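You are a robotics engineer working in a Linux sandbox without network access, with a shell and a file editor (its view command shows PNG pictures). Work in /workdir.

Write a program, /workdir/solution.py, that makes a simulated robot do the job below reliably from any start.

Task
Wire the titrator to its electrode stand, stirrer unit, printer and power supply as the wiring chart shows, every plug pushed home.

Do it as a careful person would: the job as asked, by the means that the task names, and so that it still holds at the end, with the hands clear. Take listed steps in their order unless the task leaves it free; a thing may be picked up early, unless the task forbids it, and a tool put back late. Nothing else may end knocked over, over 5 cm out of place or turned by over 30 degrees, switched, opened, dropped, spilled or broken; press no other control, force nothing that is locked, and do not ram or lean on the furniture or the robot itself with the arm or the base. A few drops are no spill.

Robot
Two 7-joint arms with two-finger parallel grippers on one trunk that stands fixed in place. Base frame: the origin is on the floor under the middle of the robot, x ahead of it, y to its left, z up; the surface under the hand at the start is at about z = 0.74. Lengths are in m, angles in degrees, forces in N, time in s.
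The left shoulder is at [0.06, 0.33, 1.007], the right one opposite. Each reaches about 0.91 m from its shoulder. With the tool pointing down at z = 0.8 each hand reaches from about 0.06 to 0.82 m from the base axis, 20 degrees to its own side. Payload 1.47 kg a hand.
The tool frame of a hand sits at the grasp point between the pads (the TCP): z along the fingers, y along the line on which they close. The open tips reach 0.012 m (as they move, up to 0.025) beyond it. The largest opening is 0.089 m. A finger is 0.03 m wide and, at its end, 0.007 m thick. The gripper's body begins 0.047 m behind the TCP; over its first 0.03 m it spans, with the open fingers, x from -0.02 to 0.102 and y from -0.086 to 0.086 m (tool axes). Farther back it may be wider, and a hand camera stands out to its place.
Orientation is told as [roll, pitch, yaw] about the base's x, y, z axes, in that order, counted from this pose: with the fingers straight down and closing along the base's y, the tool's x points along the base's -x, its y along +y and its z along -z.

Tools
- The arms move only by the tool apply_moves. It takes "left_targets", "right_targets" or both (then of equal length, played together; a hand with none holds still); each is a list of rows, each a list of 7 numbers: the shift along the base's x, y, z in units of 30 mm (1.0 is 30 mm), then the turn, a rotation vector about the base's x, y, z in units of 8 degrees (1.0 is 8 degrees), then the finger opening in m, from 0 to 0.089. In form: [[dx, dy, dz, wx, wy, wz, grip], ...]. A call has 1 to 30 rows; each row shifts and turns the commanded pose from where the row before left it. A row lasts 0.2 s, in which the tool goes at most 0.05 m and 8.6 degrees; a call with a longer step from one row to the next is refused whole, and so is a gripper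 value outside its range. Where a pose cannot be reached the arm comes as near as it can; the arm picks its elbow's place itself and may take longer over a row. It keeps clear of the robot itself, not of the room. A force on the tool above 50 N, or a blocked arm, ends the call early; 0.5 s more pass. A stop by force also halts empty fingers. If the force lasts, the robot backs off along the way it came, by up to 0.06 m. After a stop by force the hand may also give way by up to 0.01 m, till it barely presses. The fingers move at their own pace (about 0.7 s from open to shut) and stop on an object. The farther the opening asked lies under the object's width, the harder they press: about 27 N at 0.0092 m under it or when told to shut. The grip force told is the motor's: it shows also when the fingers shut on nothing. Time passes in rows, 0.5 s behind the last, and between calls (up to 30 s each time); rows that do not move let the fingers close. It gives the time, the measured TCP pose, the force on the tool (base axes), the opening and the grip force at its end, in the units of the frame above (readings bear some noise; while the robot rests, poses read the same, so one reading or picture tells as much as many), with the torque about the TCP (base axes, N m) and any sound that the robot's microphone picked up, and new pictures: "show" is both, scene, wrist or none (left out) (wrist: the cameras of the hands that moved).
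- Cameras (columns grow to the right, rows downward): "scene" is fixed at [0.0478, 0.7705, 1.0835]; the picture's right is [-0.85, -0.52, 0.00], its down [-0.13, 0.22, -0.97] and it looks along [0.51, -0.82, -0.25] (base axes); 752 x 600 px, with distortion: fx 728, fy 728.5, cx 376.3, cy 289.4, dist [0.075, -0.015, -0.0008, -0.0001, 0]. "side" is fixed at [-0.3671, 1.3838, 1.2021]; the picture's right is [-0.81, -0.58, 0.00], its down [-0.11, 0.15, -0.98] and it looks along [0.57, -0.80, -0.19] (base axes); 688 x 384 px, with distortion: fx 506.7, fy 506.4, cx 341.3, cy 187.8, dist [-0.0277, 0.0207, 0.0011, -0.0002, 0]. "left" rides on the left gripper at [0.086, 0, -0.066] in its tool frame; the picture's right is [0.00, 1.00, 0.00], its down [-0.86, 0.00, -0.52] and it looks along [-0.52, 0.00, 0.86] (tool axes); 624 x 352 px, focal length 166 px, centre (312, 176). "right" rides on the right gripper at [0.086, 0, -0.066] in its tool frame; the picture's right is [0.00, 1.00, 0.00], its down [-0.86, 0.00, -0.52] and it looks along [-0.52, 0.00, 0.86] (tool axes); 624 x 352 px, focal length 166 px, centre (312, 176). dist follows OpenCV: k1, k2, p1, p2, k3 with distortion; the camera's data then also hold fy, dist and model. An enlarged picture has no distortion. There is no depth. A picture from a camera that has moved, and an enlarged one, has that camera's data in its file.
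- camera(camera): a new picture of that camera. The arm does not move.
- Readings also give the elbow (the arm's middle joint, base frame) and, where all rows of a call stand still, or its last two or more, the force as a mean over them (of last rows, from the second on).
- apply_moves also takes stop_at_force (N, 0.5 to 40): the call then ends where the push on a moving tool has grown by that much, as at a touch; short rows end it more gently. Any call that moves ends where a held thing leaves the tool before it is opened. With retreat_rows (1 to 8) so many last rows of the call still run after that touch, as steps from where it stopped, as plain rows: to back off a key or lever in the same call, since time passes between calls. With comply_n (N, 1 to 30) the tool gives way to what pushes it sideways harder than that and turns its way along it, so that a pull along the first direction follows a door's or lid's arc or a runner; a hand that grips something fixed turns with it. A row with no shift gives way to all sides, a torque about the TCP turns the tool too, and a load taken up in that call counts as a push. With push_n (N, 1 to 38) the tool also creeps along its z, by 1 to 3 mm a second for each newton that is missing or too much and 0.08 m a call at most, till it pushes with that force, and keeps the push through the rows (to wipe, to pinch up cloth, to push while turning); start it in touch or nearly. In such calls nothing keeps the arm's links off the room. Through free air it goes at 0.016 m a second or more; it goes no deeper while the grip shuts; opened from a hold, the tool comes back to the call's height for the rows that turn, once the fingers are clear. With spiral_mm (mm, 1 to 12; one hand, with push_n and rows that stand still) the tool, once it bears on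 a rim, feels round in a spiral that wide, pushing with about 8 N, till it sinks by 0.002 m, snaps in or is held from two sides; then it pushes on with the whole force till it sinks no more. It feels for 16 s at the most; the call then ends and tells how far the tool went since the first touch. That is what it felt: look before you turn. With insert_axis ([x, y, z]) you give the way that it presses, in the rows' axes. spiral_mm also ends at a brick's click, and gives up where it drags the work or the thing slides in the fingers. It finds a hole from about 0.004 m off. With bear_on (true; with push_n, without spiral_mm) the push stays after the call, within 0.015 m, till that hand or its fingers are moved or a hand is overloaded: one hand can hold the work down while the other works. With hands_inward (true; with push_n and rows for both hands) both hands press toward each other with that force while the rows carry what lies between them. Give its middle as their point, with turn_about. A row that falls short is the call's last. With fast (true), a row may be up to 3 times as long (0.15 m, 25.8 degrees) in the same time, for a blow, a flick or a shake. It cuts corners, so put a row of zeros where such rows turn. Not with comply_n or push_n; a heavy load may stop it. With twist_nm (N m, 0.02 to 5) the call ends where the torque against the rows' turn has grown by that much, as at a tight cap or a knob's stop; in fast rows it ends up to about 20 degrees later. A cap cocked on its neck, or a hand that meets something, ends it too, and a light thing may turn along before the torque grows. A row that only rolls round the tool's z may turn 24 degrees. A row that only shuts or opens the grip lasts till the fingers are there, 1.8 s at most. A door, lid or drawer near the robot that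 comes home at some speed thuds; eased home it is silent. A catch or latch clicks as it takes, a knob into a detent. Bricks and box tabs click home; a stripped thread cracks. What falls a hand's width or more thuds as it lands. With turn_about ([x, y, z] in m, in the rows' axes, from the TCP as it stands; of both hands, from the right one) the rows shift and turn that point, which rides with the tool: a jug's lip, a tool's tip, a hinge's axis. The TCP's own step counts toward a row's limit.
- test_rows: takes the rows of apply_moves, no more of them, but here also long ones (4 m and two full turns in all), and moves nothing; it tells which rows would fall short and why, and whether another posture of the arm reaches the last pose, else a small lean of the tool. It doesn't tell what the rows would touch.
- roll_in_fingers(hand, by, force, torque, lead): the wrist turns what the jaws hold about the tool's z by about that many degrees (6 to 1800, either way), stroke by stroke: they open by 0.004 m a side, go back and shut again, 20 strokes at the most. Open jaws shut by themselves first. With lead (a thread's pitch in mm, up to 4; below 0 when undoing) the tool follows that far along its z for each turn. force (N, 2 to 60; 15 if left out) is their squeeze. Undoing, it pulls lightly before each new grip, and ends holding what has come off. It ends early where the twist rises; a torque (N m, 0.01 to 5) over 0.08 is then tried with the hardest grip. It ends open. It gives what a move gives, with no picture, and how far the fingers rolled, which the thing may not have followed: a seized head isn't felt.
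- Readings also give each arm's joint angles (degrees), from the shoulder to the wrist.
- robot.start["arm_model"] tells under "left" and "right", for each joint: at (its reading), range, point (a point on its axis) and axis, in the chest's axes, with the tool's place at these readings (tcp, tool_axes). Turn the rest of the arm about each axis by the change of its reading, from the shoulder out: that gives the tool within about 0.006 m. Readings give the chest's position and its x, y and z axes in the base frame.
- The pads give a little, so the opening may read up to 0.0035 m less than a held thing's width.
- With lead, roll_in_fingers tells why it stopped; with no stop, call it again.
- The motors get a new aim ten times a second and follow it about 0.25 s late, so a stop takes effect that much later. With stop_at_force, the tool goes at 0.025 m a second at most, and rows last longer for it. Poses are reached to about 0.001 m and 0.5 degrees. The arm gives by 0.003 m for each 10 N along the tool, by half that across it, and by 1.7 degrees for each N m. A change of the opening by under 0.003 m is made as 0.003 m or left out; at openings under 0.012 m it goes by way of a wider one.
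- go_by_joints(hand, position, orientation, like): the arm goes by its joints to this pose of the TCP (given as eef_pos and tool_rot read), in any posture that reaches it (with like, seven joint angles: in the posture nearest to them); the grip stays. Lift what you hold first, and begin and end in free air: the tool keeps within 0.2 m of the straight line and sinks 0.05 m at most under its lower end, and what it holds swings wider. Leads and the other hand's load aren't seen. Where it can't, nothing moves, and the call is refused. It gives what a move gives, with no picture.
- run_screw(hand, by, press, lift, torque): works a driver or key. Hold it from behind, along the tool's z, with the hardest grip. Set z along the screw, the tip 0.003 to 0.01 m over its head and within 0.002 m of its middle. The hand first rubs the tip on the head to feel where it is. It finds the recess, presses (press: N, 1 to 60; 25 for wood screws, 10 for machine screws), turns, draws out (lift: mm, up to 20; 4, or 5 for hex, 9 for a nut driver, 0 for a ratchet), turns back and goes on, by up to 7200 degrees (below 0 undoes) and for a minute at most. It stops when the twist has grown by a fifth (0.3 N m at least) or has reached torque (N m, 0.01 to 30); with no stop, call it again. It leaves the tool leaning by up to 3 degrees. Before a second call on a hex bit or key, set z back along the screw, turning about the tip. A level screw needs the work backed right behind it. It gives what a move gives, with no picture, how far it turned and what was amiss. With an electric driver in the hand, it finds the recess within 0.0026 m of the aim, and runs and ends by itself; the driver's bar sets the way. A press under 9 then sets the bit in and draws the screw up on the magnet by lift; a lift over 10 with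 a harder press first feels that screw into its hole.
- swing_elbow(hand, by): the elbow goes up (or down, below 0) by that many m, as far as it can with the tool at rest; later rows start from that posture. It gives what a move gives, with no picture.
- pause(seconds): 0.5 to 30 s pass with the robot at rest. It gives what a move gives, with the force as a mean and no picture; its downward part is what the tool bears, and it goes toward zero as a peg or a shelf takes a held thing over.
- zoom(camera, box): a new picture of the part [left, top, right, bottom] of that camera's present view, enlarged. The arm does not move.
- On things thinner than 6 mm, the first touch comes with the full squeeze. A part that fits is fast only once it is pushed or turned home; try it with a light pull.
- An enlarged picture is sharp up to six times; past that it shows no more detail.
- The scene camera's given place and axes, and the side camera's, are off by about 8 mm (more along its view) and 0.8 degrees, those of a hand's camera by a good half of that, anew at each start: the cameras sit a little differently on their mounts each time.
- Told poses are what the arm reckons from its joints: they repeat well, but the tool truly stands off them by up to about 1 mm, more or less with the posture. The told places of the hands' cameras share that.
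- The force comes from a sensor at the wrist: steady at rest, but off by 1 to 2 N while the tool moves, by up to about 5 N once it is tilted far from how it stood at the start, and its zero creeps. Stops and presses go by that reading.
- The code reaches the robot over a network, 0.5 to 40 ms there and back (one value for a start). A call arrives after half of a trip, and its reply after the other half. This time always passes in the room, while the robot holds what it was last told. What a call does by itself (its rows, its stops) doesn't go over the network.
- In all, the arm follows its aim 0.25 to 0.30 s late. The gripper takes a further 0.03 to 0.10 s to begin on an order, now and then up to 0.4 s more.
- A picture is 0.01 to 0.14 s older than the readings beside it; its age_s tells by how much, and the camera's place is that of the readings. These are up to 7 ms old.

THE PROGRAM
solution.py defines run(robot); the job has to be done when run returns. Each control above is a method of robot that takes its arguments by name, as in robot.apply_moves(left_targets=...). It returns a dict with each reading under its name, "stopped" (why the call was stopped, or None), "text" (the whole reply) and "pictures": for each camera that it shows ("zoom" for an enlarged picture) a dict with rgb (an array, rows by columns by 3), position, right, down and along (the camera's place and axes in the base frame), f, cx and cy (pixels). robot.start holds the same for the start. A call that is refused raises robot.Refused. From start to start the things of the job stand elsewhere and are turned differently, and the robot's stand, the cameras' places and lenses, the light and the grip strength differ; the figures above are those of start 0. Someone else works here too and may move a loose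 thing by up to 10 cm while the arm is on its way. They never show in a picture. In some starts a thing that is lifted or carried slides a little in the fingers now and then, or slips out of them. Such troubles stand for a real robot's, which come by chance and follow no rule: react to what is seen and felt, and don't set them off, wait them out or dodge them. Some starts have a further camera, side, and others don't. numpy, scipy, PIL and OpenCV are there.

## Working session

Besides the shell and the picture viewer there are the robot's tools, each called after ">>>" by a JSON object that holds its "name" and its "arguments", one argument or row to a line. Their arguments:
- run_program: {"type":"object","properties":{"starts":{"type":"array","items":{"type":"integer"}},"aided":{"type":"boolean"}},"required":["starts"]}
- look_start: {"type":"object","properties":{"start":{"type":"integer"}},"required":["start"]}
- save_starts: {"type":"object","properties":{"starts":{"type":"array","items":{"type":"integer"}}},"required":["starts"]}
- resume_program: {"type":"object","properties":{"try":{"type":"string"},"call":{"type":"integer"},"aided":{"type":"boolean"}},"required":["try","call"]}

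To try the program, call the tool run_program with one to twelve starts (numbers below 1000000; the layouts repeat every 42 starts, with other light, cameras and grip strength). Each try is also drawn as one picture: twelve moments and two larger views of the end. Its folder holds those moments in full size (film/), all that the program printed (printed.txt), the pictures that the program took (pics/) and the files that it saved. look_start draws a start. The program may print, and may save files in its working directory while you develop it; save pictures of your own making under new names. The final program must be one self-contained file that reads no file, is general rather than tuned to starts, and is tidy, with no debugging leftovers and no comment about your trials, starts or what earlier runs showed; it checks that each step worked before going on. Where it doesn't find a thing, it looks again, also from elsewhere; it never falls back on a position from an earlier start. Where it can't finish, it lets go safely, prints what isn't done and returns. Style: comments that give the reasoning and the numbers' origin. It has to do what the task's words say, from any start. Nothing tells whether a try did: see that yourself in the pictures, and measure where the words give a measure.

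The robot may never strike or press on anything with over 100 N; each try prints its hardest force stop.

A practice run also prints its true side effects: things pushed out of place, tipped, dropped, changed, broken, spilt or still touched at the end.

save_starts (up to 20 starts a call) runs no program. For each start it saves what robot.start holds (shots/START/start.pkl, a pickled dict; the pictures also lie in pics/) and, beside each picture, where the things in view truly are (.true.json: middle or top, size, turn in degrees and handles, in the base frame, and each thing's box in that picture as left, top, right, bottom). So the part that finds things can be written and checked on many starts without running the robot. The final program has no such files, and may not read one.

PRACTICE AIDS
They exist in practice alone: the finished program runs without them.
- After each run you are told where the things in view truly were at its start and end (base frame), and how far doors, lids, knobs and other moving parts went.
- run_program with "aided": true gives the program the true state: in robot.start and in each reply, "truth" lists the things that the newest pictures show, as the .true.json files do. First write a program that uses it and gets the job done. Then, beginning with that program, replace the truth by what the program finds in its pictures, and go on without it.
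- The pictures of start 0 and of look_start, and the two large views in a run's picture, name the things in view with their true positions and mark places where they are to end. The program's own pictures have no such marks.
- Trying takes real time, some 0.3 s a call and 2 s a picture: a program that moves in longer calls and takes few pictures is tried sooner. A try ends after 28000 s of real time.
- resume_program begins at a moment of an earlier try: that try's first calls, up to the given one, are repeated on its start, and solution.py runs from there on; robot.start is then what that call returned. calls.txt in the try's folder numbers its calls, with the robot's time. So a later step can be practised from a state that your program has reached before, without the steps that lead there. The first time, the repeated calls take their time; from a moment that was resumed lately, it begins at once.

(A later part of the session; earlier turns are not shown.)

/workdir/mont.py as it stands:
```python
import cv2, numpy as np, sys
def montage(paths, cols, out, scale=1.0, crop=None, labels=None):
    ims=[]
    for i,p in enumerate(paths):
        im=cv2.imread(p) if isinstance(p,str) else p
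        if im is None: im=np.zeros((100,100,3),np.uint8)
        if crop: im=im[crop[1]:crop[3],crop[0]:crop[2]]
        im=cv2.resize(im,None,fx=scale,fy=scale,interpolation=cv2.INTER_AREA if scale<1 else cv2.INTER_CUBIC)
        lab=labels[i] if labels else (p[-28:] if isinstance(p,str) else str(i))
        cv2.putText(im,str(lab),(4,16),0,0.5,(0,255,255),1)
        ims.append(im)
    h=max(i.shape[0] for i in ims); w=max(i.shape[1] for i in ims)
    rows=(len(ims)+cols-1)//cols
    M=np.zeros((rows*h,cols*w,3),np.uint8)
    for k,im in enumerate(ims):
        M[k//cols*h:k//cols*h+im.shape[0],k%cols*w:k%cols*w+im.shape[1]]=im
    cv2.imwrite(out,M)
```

View /workdir/v/m1.png

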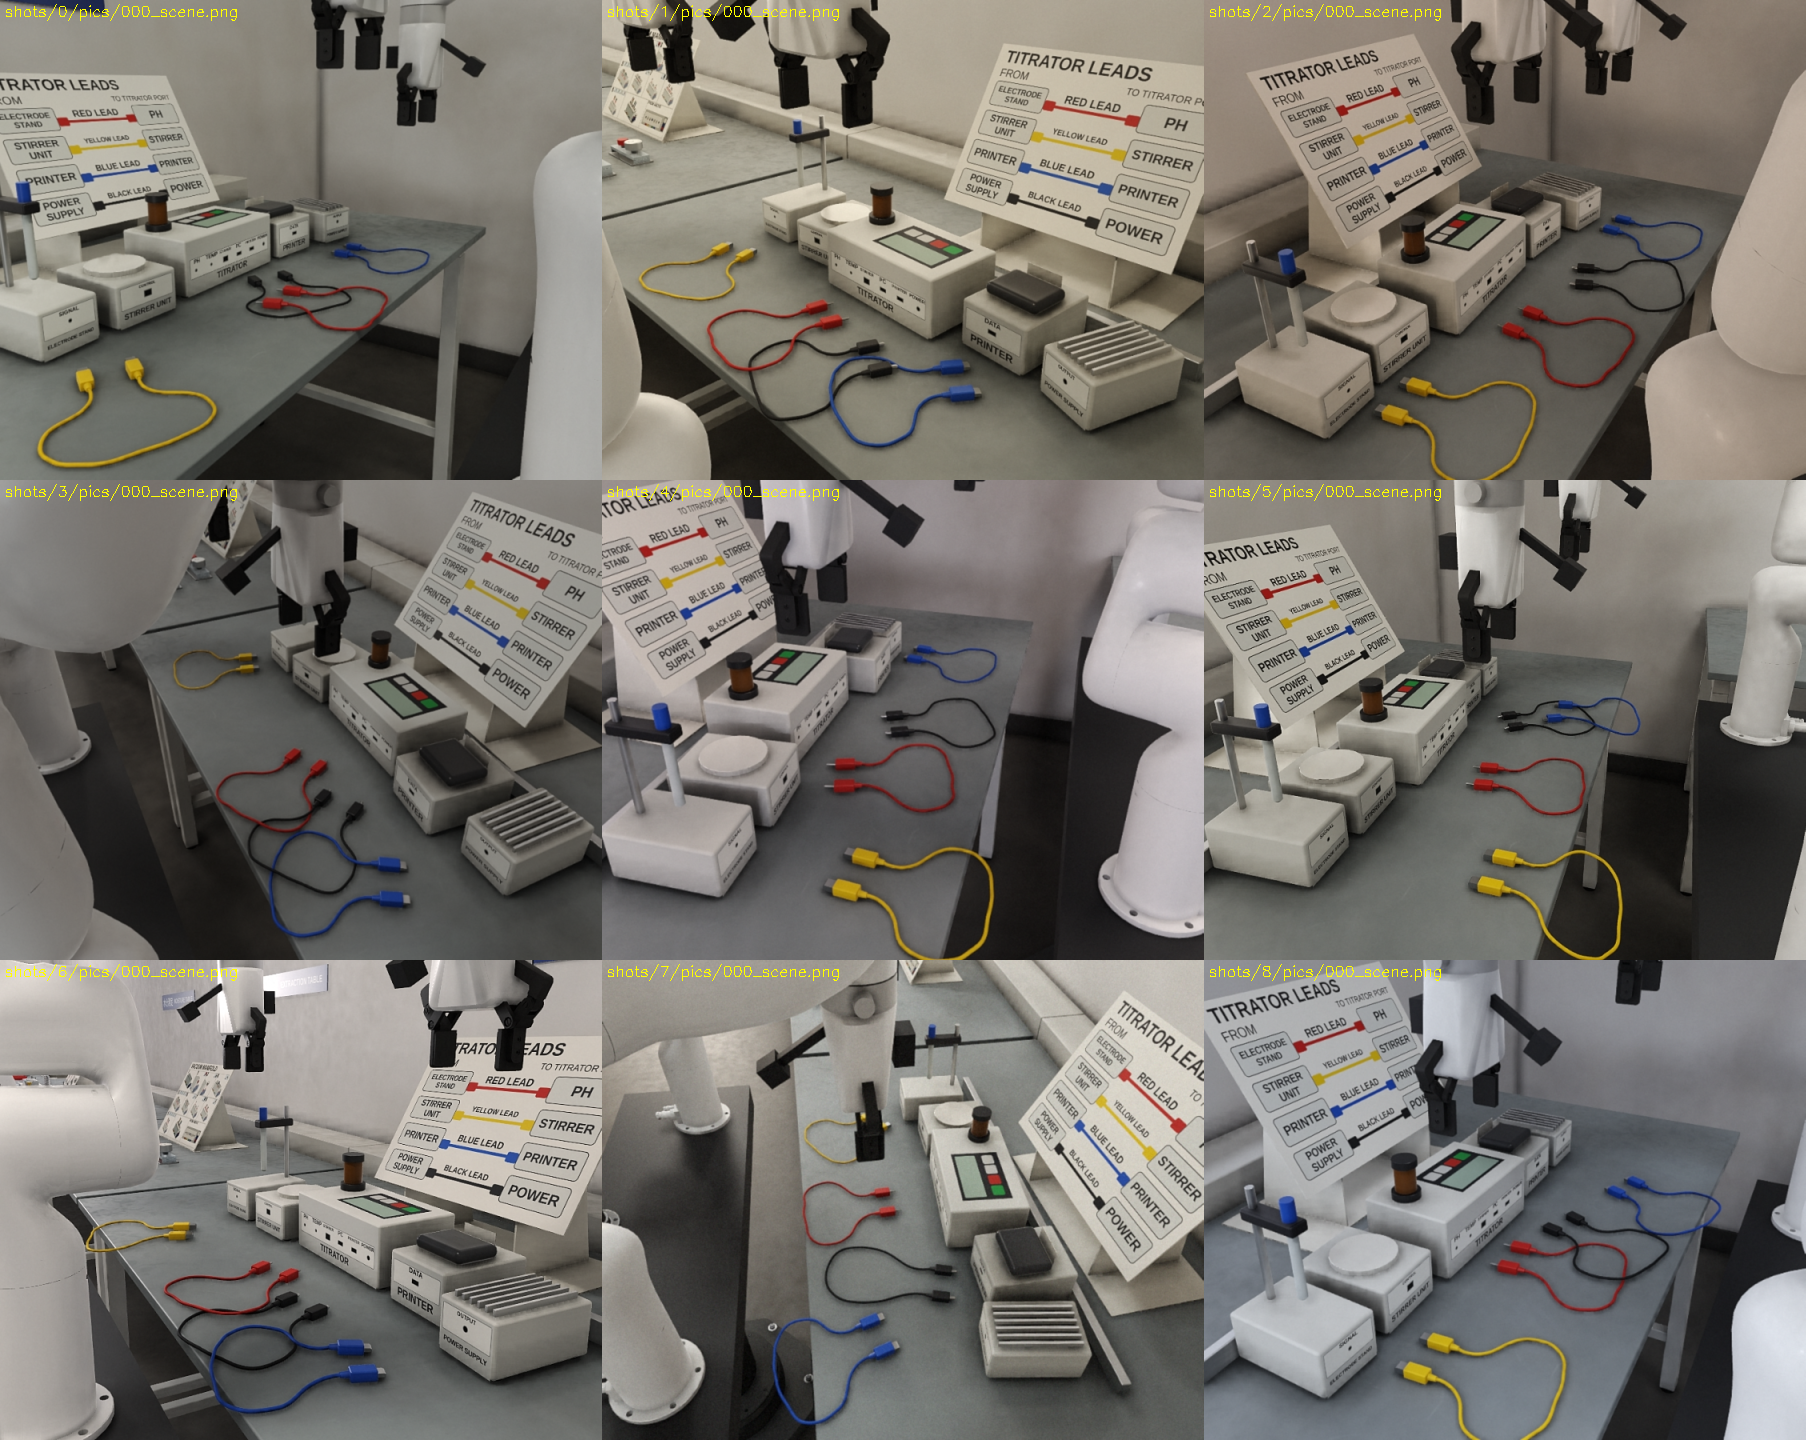

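```bash
cd /workdir; python3 -c "
from mont import *
montage([f'shots/{i}/pics/000_scene.png' for i in range(9,25)],4,'v/m2.png',0.62)
montage([f'shots/{i}/pics/000_scene.png' for i in range(25,45)],5,'v/m3.png',0.52)
"
cat > tab.py <<'EOF'
import json,glob,pickle
for s in range(46):
    th={}
    for f in glob.glob(f'shots/{s}/pics/*.true.json'):
        for t in json.load(open(f))['things']:
            th[(t['name'],tuple(t.get('centre',t.get('top',[]))))]=t
    d=pickle.load(open(f'shots/{s}/start.pkl','rb'))
    out=[]
    for (n,c),t in sorted(th.items()):
        if 'lead' in n: continue
        out.append(f"{n[:3]}({c[0]:.3f},{c[1]:.3f},{t.get('yaw'):.0f}{'' if t.get('tilt') in(0,90) else '/%d'%t.get('tilt')})")
    z=[t['foot_top_z'][0] for t in th.values() if 'foot_top_z' in t]
    print(s,'z',max(set(z),key=z.count),d['chest position'],' '.join(out))
EOF
python3 tab.py
```

```text
0 z 0.74 [-0.0, -0.0001, 1.007] bla(0.586,-0.056,-114) bla(0.616,-0.005,-120) blu(0.563,-0.236,-89) blu(0.564,-0.292,-89) pow(0.697,-0.349,-101) pri(0.727,-0.208,-96) red(0.532,0.068,-74/87) red(0.535,0.003,-76) yel(0.556,0.330,-121) yel(0.584,0.378,-121)
1 z 0.74 [0.0, 0.0, 1.0072] bla(0.473,-0.080,-114) bla(0.496,-0.029,-114) blu(0.514,-0.186,-125) blu(0.546,-0.140,-125) red(0.501,0.057,-106/88) red(0.512,0.107,-102) yel(0.510,0.395,-72) yel(0.527,0.342,-72)
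2 z 0.74 [-0.0, -0.0001, 1.007] bla(0.383,-0.153,-68) bla(0.404,-0.205,-68) blu(0.423,-0.427,-92) blu(0.425,-0.371,-92) pow(0.547,-0.390,-98) pri(0.573,-0.248,-93) red(0.417,-0.035,-93) red(0.420,0.021,-93) sti(0.580,0.156,-91) tit(0.564,-0.043,-85) yel(0.455,0.247,-83) yel(0.462,0.191,-83)
3 z 0.74 [-0.0002, -0.0, 1.0071] bla(0.429,-0.005,-61/88) bla(0.459,-0.054,-60) blu(0.417,-0.213,-121) blu(0.446,-0.166,-121/88) pow(0.624,-0.232,-90) pri(0.606,-0.098,-96) red(0.435,0.116,-63) red(0.461,0.066,-63) sti(0.625,0.307,-82) tit(0.634,0.103,-92) yel(0.481,0.444,-108) yel(0.499,0.497,-108)
4 z 0.74 [-0.0, -0.0001, 1.007] bla(0.442,0.074,-65) bla(0.466,0.023,-65) blu(0.489,-0.278,-97) blu(0.495,-0.223,-97) ele(0.605,0.439,-89) pow(0.610,-0.226,-94) pri(0.598,-0.103,-88) red(0.479,0.244,-71) red(0.497,0.191,-71) sti(0.610,0.306,-86) yel(0.400,0.377,-93) yel(0.403,0.433,-93)
5 z 0.74 [-0.0001, -0.0002, 1.0069] bla(0.505,-0.194,-54) bla(0.533,-0.241,-56) blu(0.434,-0.333,-80/89) blu(0.441,-0.257,-63) ele(0.684,0.274,-89) pri(0.688,-0.255,-90) red(0.494,0.032,-81) red(0.503,-0.023,-81) sti(0.682,0.153,-89) tit(0.664,-0.054,-88) yel(0.406,0.195,-90) yel(0.406,0.251,-90)
6 z 0.74 [-0.0, 0.0001, 1.0071] bla(0.383,-0.197,-73) bla(0.399,-0.251,-73) blu(0.368,-0.408,-111) blu(0.387,-0.354,-117/88) ele(0.556,0.238,-84) pow(0.552,-0.440,-92) pri(0.588,-0.305,-90) red(0.405,-0.067,-64) red(0.429,-0.118,-64) sti(0.564,0.100,-87) yel(0.339,0.152,-115) yel(0.363,0.203,-115)
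7 z 0.74 [0.0001, 0.0, 1.0068] bla(0.498,-0.267,-108) bla(0.515,-0.214,-108) blu(0.373,-0.294,-75) blu(0.388,-0.348,-75) ele(0.602,0.280,-94) pri(0.638,-0.255,-90) red(0.441,0.001,-88) red(0.443,-0.055,-88) sti(0.625,0.151,-91) tit(0.614,-0.051,-95) yel(0.446,0.270,-65) yel(0.470,0.220,-65)
8 z 0.74 [-0.0001, -0.0001, 1.007] bla(0.409,-0.168,-111) bla(0.429,-0.117,-106/87) blu(0.356,-0.340,-111) blu(0.377,-0.288,-111) ele(0.583,0.279,-94) pri(0.588,-0.255,-90) red(0.448,0.010,-84) red(0.454,-0.046,-84) sti(0.588,0.155,-90) tit(0.576,-0.048,-92) yel(0.448,0.250,-87) yel(0.451,0.194,-87)
9 z 0.74 [-0.0, -0.0, 1.007] bla(0.471,-0.032,-81) bla(0.474,-0.087,-84/88) blu(0.446,-0.209,-123) blu(0.476,-0.163,-123) pow(0.638,-0.230,-90) pri(0.638,-0.105,-90) red(0.436,0.194,-76/88) red(0.454,0.141,-75) tit(0.613,0.099,-95) yel(0.444,0.355,-59) yel(0.474,0.308,-62)
10 z 0.74 [0.0001, -0.0001, 1.007] bla(0.426,-0.049,-98) bla(0.433,0.007,-98) blu(0.380,-0.141,-88) blu(0.383,-0.197,-88) ele(0.568,0.394,-77) pri(0.539,-0.154,-89) red(0.445,0.154,-98) red(0.454,0.208,-96) sti(0.578,0.257,-88) tit(0.570,0.055,-87) yel(0.382,0.297,-85/87) yel(0.398,0.359,-88)
11 z 0.74 [-0.0001, 0.0001, 1.007] bla(0.467,-0.143,-90) bla(0.468,-0.091,-94/88) blu(0.452,-0.275,-52) blu(0.487,-0.319,-52) ele(0.661,0.294,-80) red(0.484,0.017,-67) red(0.506,-0.035,-67) sti(0.674,0.159,-90) tit(0.670,-0.055,-92) yel(0.527,0.225,-70) yel(0.545,0.173,-70)
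12 z 0.74 [-0.0, -0.0001, 1.0067] bla(0.540,-0.056,-101) bla(0.558,-0.001,-100/88) blu(0.540,-0.320,-75) blu(0.554,-0.374,-75) ele(0.707,0.324,-89) pri(0.737,-0.215,-92) red(0.554,0.119,-80) red(0.564,0.065,-81) sti(0.728,0.194,-87) tit(0.726,-0.010,-94) yel(0.547,0.285,-116) yel(0.571,0.335,-116)
13 z 0.74 [-0.0001, -0.0, 1.007] bla(0.406,-0.095,-56) bla(0.437,-0.141,-56) blu(0.347,-0.332,-102) blu(0.359,-0.277,-102) pow(0.591,-0.375,-88) pri(0.619,-0.244,-88) red(0.507,-0.034,-77) red(0.519,-0.088,-77) sti(0.635,0.154,-93) tit(0.638,-0.050,-90) yel(0.480,0.305,-74) yel(0.495,0.251,-74)
14 z 0.74 [0.0002, -0.0, 1.0069] bla(0.588,-0.084,-66) bla(0.611,-0.135,-66) blu(0.537,-0.256,-103) blu(0.550,-0.202,-103) ele(0.738,0.330,-90) pow(0.713,-0.324,-86) pri(0.738,-0.205,-90) red(0.571,-0.021,-107) red(0.587,0.032,-107) sti(0.715,0.199,-92) yel(0.556,0.224,-118) yel(0.582,0.273,-117)
15 z 0.74 [0.0001, 0.0001, 1.0072] bla(0.497,-0.143,-91) bla(0.498,-0.087,-91) blu(0.337,-0.287,-63/89) blu(0.362,-0.337,-63) ele(0.631,0.271,-90) pri(0.618,-0.250,-89) red(0.423,0.035,-98) red(0.431,0.090,-98) sti(0.638,0.155,-90) tit(0.624,-0.043,-89) yel(0.406,0.247,-129) yel(0.441,0.291,-129)
16 z 0.74 [0.0001, 0.0001, 1.007] bla(0.421,0.027,-84) bla(0.425,-0.026,-87) blu(0.428,-0.111,-81) blu(0.437,-0.166,-81) ele(0.560,0.430,-92) pri(0.586,-0.092,-89) red(0.411,0.127,-86) red(0.421,0.081,-82/89) sti(0.588,0.305,-90) tit(0.583,0.103,-88) yel(0.393,0.373,-76) yel(0.406,0.319,-76)
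17 z 0.74 [-0.0, -0.0, 1.0071] bla(0.453,-0.013,-74) bla(0.468,-0.066,-74) blu(0.432,-0.311,-96) blu(0.438,-0.255,-96) pow(0.638,-0.280,-90) pri(0.607,-0.145,-95) red(0.478,0.240,-75) red(0.492,0.186,-75) tit(0.624,0.057,-91) yel(0.391,0.360,-85) yel(0.396,0.304,-85)
18 z 0.74 [0.0, -0.0, 1.0071] bla(0.443,-0.096,-63) bla(0.476,-0.139,-67) blu(0.399,-0.243,-65) blu(0.422,-0.294,-65) ele(0.612,0.373,-92) pri(0.628,-0.152,-92) red(0.417,0.095,-53) red(0.449,0.059,-55) sti(0.600,0.253,-89) tit(0.607,0.051,-85) yel(0.415,0.404,-62) yel(0.441,0.354,-62)
19 z 0.74 [0.0, 0.0001, 1.0069] bla(0.465,-0.015,-82) bla(0.472,-0.070,-82) blu(0.493,-0.155,-65) blu(0.517,-0.205,-65) ele(0.605,0.441,-84) pri(0.612,-0.095,-85) red(0.474,0.167,-87) red(0.478,0.111,-87) sti(0.638,0.305,-90) tit(0.614,0.104,-89) yel(0.397,0.444,-86) yel(0.401,0.388,-86)
20 z 0.74 [-0.0, 0.0, 1.0069] bla(0.529,-0.086,-111) bla(0.550,-0.034,-111) blu(0.472,-0.370,-98) blu(0.480,-0.314,-98) pri(0.709,-0.252,-86) red(0.590,0.068,-90) red(0.592,0.124,-90/88) yel(0.598,0.267,-81) yel(0.607,0.212,-81)
21 z 0.74 [0.0, 0.0001, 1.0068] bla(0.494,-0.182,-85) bla(0.498,-0.238,-85) blu(0.440,-0.357,-66) blu(0.462,-0.409,-66) ele(0.655,0.228,-88) pri(0.676,-0.304,-95) red(0.466,0.034,-82) red(0.485,-0.021,-85) sti(0.688,0.105,-90) tit(0.656,-0.099,-91) yel(0.538,0.082,-113) yel(0.552,0.134,-109)
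22 z 0.74 [-0.0, 0.0, 1.007] bla(0.410,-0.096,-102) bla(0.422,-0.041,-103) blu(0.323,-0.290,-71) blu(0.341,-0.343,-71) ele(0.559,0.278,-96) pri(0.563,-0.251,-97) red(0.354,-0.025,-129) red(0.387,0.017,-129/87) sti(0.573,0.150,-88) tit(0.585,-0.047,-88) yel(0.430,0.201,-73) yel(0.448,0.148,-73)
23 z 0.74 [-0.0002, -0.0, 1.0069] bla(0.575,-0.102,-74) bla(0.590,-0.156,-74) blu(0.573,-0.390,-101) blu(0.583,-0.335,-101) ele(0.703,0.340,-85) red(0.546,0.159,-66) red(0.569,0.108,-66) sti(0.728,0.211,-93) tit(0.722,0.008,-85) yel(0.514,0.306,-112) yel(0.535,0.358,-112)
24 z 0.74 [-0.0001, -0.0001, 1.007] bla(0.544,-0.129,-68) bla(0.565,-0.181,-68) blu(0.442,-0.265,-56/89) blu(0.473,-0.311,-56) ele(0.712,0.323,-92) pri(0.738,-0.205,-90) red(0.610,0.080,-85) red(0.613,0.031,-86) sti(0.738,0.205,-90) tit(0.731,0.003,-90) yel(0.590,0.271,-66) yel(0.613,0.220,-67)
25 z 0.74 [-0.0001, -0.0001, 1.0068] bla(0.443,-0.141,-96) bla(0.451,-0.083,-97/88) blu(0.431,-0.388,-96) blu(0.437,-0.332,-96) ele(0.618,0.275,-86) pri(0.613,-0.251,-92) red(0.463,0.082,-61) red(0.490,0.033,-61) sti(0.638,0.155,-90) tit(0.618,-0.051,-87) yel(0.431,0.177,-101) yel(0.442,0.232,-101)
26 z 0.74 [-0.0001, 0.0001, 1.0069] bla(0.368,-0.007,-64) bla(0.392,-0.056,-67/88) blu(0.393,-0.201,-114) blu(0.416,-0.150,-114) ele(0.580,0.380,-85) pri(0.563,-0.152,-86) red(0.351,0.064,-96) red(0.357,0.120,-96) sti(0.546,0.251,-87) tit(0.556,0.047,-93) yel(0.432,0.372,-97) yel(0.438,0.428,-97)
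27 z 0.74 [-0.0002, -0.0, 1.007] bla(0.491,-0.017,-63) bla(0.517,-0.067,-62) blu(0.470,-0.261,-125) blu(0.509,-0.221,-125) ele(0.738,0.330,-90) pri(0.729,-0.204,-96) red(0.608,0.069,-95) red(0.610,0.011,-95) sti(0.730,0.202,-93) tit(0.738,0.000,-90) yel(0.575,0.279,-68) yel(0.596,0.227,-68)
28 z 0.74 [-0.0002, -0.0001, 1.007] bla(0.452,-0.178,-106) bla(0.467,-0.124,-106) blu(0.472,-0.280,-120) blu(0.500,-0.232,-120) ele(0.600,0.276,-92) pri(0.638,-0.255,-90) red(0.478,0.125,-81) red(0.486,0.070,-81) sti(0.611,0.155,-87) tit(0.627,-0.050,-91) yel(0.373,0.225,-96) yel(0.379,0.280,-96)
29 z 0.74 [-0.0, -0.0001, 1.007] bla(0.432,-0.239,-118) bla(0.458,-0.189,-118) blu(0.340,-0.357,-55) blu(0.372,-0.403,-55) pow(0.568,-0.439,-93) pri(0.577,-0.310,-93) red(0.383,-0.020,-80) red(0.393,-0.075,-80) sti(0.576,0.105,-99) tit(0.581,-0.098,-89) yel(0.362,0.209,-111) yel(0.382,0.262,-111)
30 z 0.74 [-0.0001, -0.0001, 1.0071] bla(0.412,-0.092,-85/87) bla(0.417,-0.152,-89) blu(0.400,-0.336,-99) blu(0.408,-0.289,-98) pow(0.580,-0.379,-96) pri(0.581,-0.251,-92) red(0.397,0.003,-73) red(0.411,-0.051,-74) sti(0.551,0.162,-96) tit(0.573,-0.044,-90) yel(0.339,0.223,-101) yel(0.349,0.278,-101)
31 z 0.74 [-0.0001, 0.0001, 1.007] bla(0.408,-0.073,-100) bla(0.428,-0.015,-100) blu(0.368,-0.257,-112) blu(0.391,-0.207,-108) ele(0.582,0.377,-86) pri(0.548,-0.143,-89) red(0.373,0.118,-77) red(0.386,0.064,-77/88) sti(0.588,0.255,-90) tit(0.573,0.050,-91) yel(0.327,0.320,-108) yel(0.345,0.373,-108)
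32 z 0.74 [0.0001, -0.0001, 1.007] bla(0.364,0.042,-72) bla(0.381,-0.011,-72) blu(0.378,-0.272,-108) blu(0.396,-0.219,-108) ele(0.538,0.380,-90) pow(0.538,-0.280,-90) pri(0.525,-0.152,-88) red(0.403,0.213,-100) red(0.413,0.268,-100) sti(0.537,0.254,-91) yel(0.335,0.367,-109) yel(0.353,0.421,-109)
33 z 0.74 [0.0, 0.0, 1.0071] bla(0.509,-0.031,-78) bla(0.521,-0.086,-78) blu(0.484,-0.276,-108) blu(0.501,-0.222,-109) ele(0.665,0.331,-97) pow(0.643,-0.344,-98) pri(0.688,-0.205,-90) red(0.455,0.023,-112) red(0.475,0.075,-112) sti(0.678,0.192,-89) yel(0.504,0.243,-104) yel(0.517,0.297,-104)
34 z 0.74 [0.0, 0.0003, 1.007] bla(0.425,-0.182,-74) bla(0.470,-0.226,-70) blu(0.433,-0.365,-89) blu(0.438,-0.423,-94) ele(0.615,0.303,-76) red(0.449,-0.006,-59) red(0.480,-0.051,-62) sti(0.616,0.167,-92) tit(0.610,-0.047,-92) yel(0.402,0.200,-58) yel(0.432,0.153,-58)
35 z 0.74 [-0.0001, 0.0, 1.007] bla(0.567,-0.137,-63) bla(0.593,-0.187,-63) blu(0.503,-0.266,-97/87) blu(0.510,-0.209,-100) pow(0.733,-0.332,-85) pri(0.738,-0.205,-90) red(0.566,0.026,-83) red(0.573,-0.030,-83) sti(0.724,0.202,-84) tit(0.726,-0.007,-92) yel(0.567,0.210,-55) yel(0.599,0.164,-55)
36 z 0.74 [0.0001, 0.0, 1.0069] bla(0.461,-0.030,-65) bla(0.485,-0.081,-66) blu(0.470,-0.162,-81/87) blu(0.478,-0.217,-81) ele(0.607,0.378,-89) pri(0.638,-0.155,-90) red(0.429,0.165,-59) red(0.458,0.118,-59) sti(0.596,0.243,-87) tit(0.634,0.041,-90) yel(0.421,0.376,-77) yel(0.433,0.322,-77)
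37 z 0.74 [0.0002, 0.0001, 1.0067] bla(0.527,-0.025,-88) bla(0.528,-0.081,-88) blu(0.516,-0.156,-88) blu(0.518,-0.211,-88) ele(0.654,0.380,-86) pri(0.657,-0.149,-89) red(0.524,0.143,-108) red(0.542,0.196,-108) sti(0.688,0.255,-90) tit(0.667,0.048,-91) yel(0.507,0.269,-92/89) yel(0.508,0.325,-91)
38 z 0.74 [-0.0001, 0.0, 1.0071] bla(0.480,-0.104,-95) bla(0.489,-0.050,-90/87) blu(0.468,-0.242,-102) blu(0.480,-0.186,-104) ele(0.663,0.387,-76) pri(0.688,-0.155,-90) red(0.464,0.096,-65) red(0.487,0.045,-65) sti(0.688,0.255,-90) tit(0.668,0.042,-96) yel(0.561,0.236,-92) yel(0.563,0.292,-92)
39 z 0.74 [-0.0001, 0.0001, 1.0071] bla(0.446,-0.108,-71) bla(0.464,-0.161,-71) blu(0.448,-0.325,-73) blu(0.465,-0.378,-73) ele(0.608,0.329,-96) pri(0.599,-0.198,-93) red(0.463,0.154,-71) red(0.482,0.102,-71) sti(0.638,0.205,-90) tit(0.638,0.000,-90) yel(0.469,0.274,-52) yel(0.504,0.230,-52)
40 z 0.74 [0.0, -0.0, 1.007] bla(0.547,-0.058,-104) bla(0.561,-0.004,-104) blu(0.541,-0.218,-74) blu(0.556,-0.272,-74) ele(0.714,0.377,-85) red(0.556,0.121,-88) red(0.558,0.065,-90/87) sti(0.738,0.255,-90) yel(0.526,0.336,-121) yel(0.555,0.384,-121)
41 z 0.74 [0.0001, 0.0001, 1.0071] bla(0.467,-0.064,-109) bla(0.484,-0.011,-109) blu(0.526,-0.232,-92) blu(0.528,-0.176,-92) pow(0.653,-0.338,-98) pri(0.673,-0.204,-91) red(0.489,0.087,-124) red(0.525,0.126,-129) tit(0.682,-0.006,-89) yel(0.490,0.373,-54) yel(0.525,0.328,-50)
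42 z 0.74 [-0.0002, -0.0, 1.0072] bla(0.586,-0.056,-114) bla(0.616,-0.005,-120) blu(0.563,-0.236,-89) blu(0.564,-0.292,-89) pow(0.697,-0.349,-101) pri(0.727,-0.208,-96) red(0.532,0.068,-74/87) red(0.535,0.003,-76) tit(0.735,-0.006,-91) yel(0.556,0.330,-121) yel(0.584,0.378,-121)
43 z 0.74 [-0.0001, 0.0001, 1.0071] bla(0.473,-0.080,-114) bla(0.496,-0.029,-114) blu(0.514,-0.186,-125) blu(0.546,-0.140,-125) pow(0.650,-0.308,-107) pri(0.672,-0.163,-92) red(0.501,0.057,-106/88) red(0.512,0.107,-102) sti(0.680,0.243,-85) tit(0.645,0.045,-91) yel(0.510,0.395,-72) yel(0.527,0.342,-72)
44 z 0.74 [0.0, -0.0, 1.007] bla(0.383,-0.153,-68) bla(0.404,-0.205,-68) blu(0.423,-0.427,-92) blu(0.425,-0.371,-92) pow(0.547,-0.390,-98) pri(0.573,-0.248,-93) red(0.417,-0.035,-93) red(0.420,0.021,-93) sti(0.580,0.156,-91) tit(0.564,-0.043,-85) yel(0.455,0.247,-83) yel(0.462,0.191,-83)
45 z 0.74 [0.0, 0.0, 1.007] bla(0.429,-0.005,-61/88) bla(0.459,-0.054,-60) blu(0.417,-0.213,-121) blu(0.446,-0.166,-121/88) ele(0.625,0.433,-90) pri(0.606,-0.098,-96) red(0.435,0.116,-63) red(0.461,0.066,-63) sti(0.625,0.307,-82) tit(0.634,0.103,-92) yel(0.481,0.444,-108) yel(0.499,0.497,-108)
```

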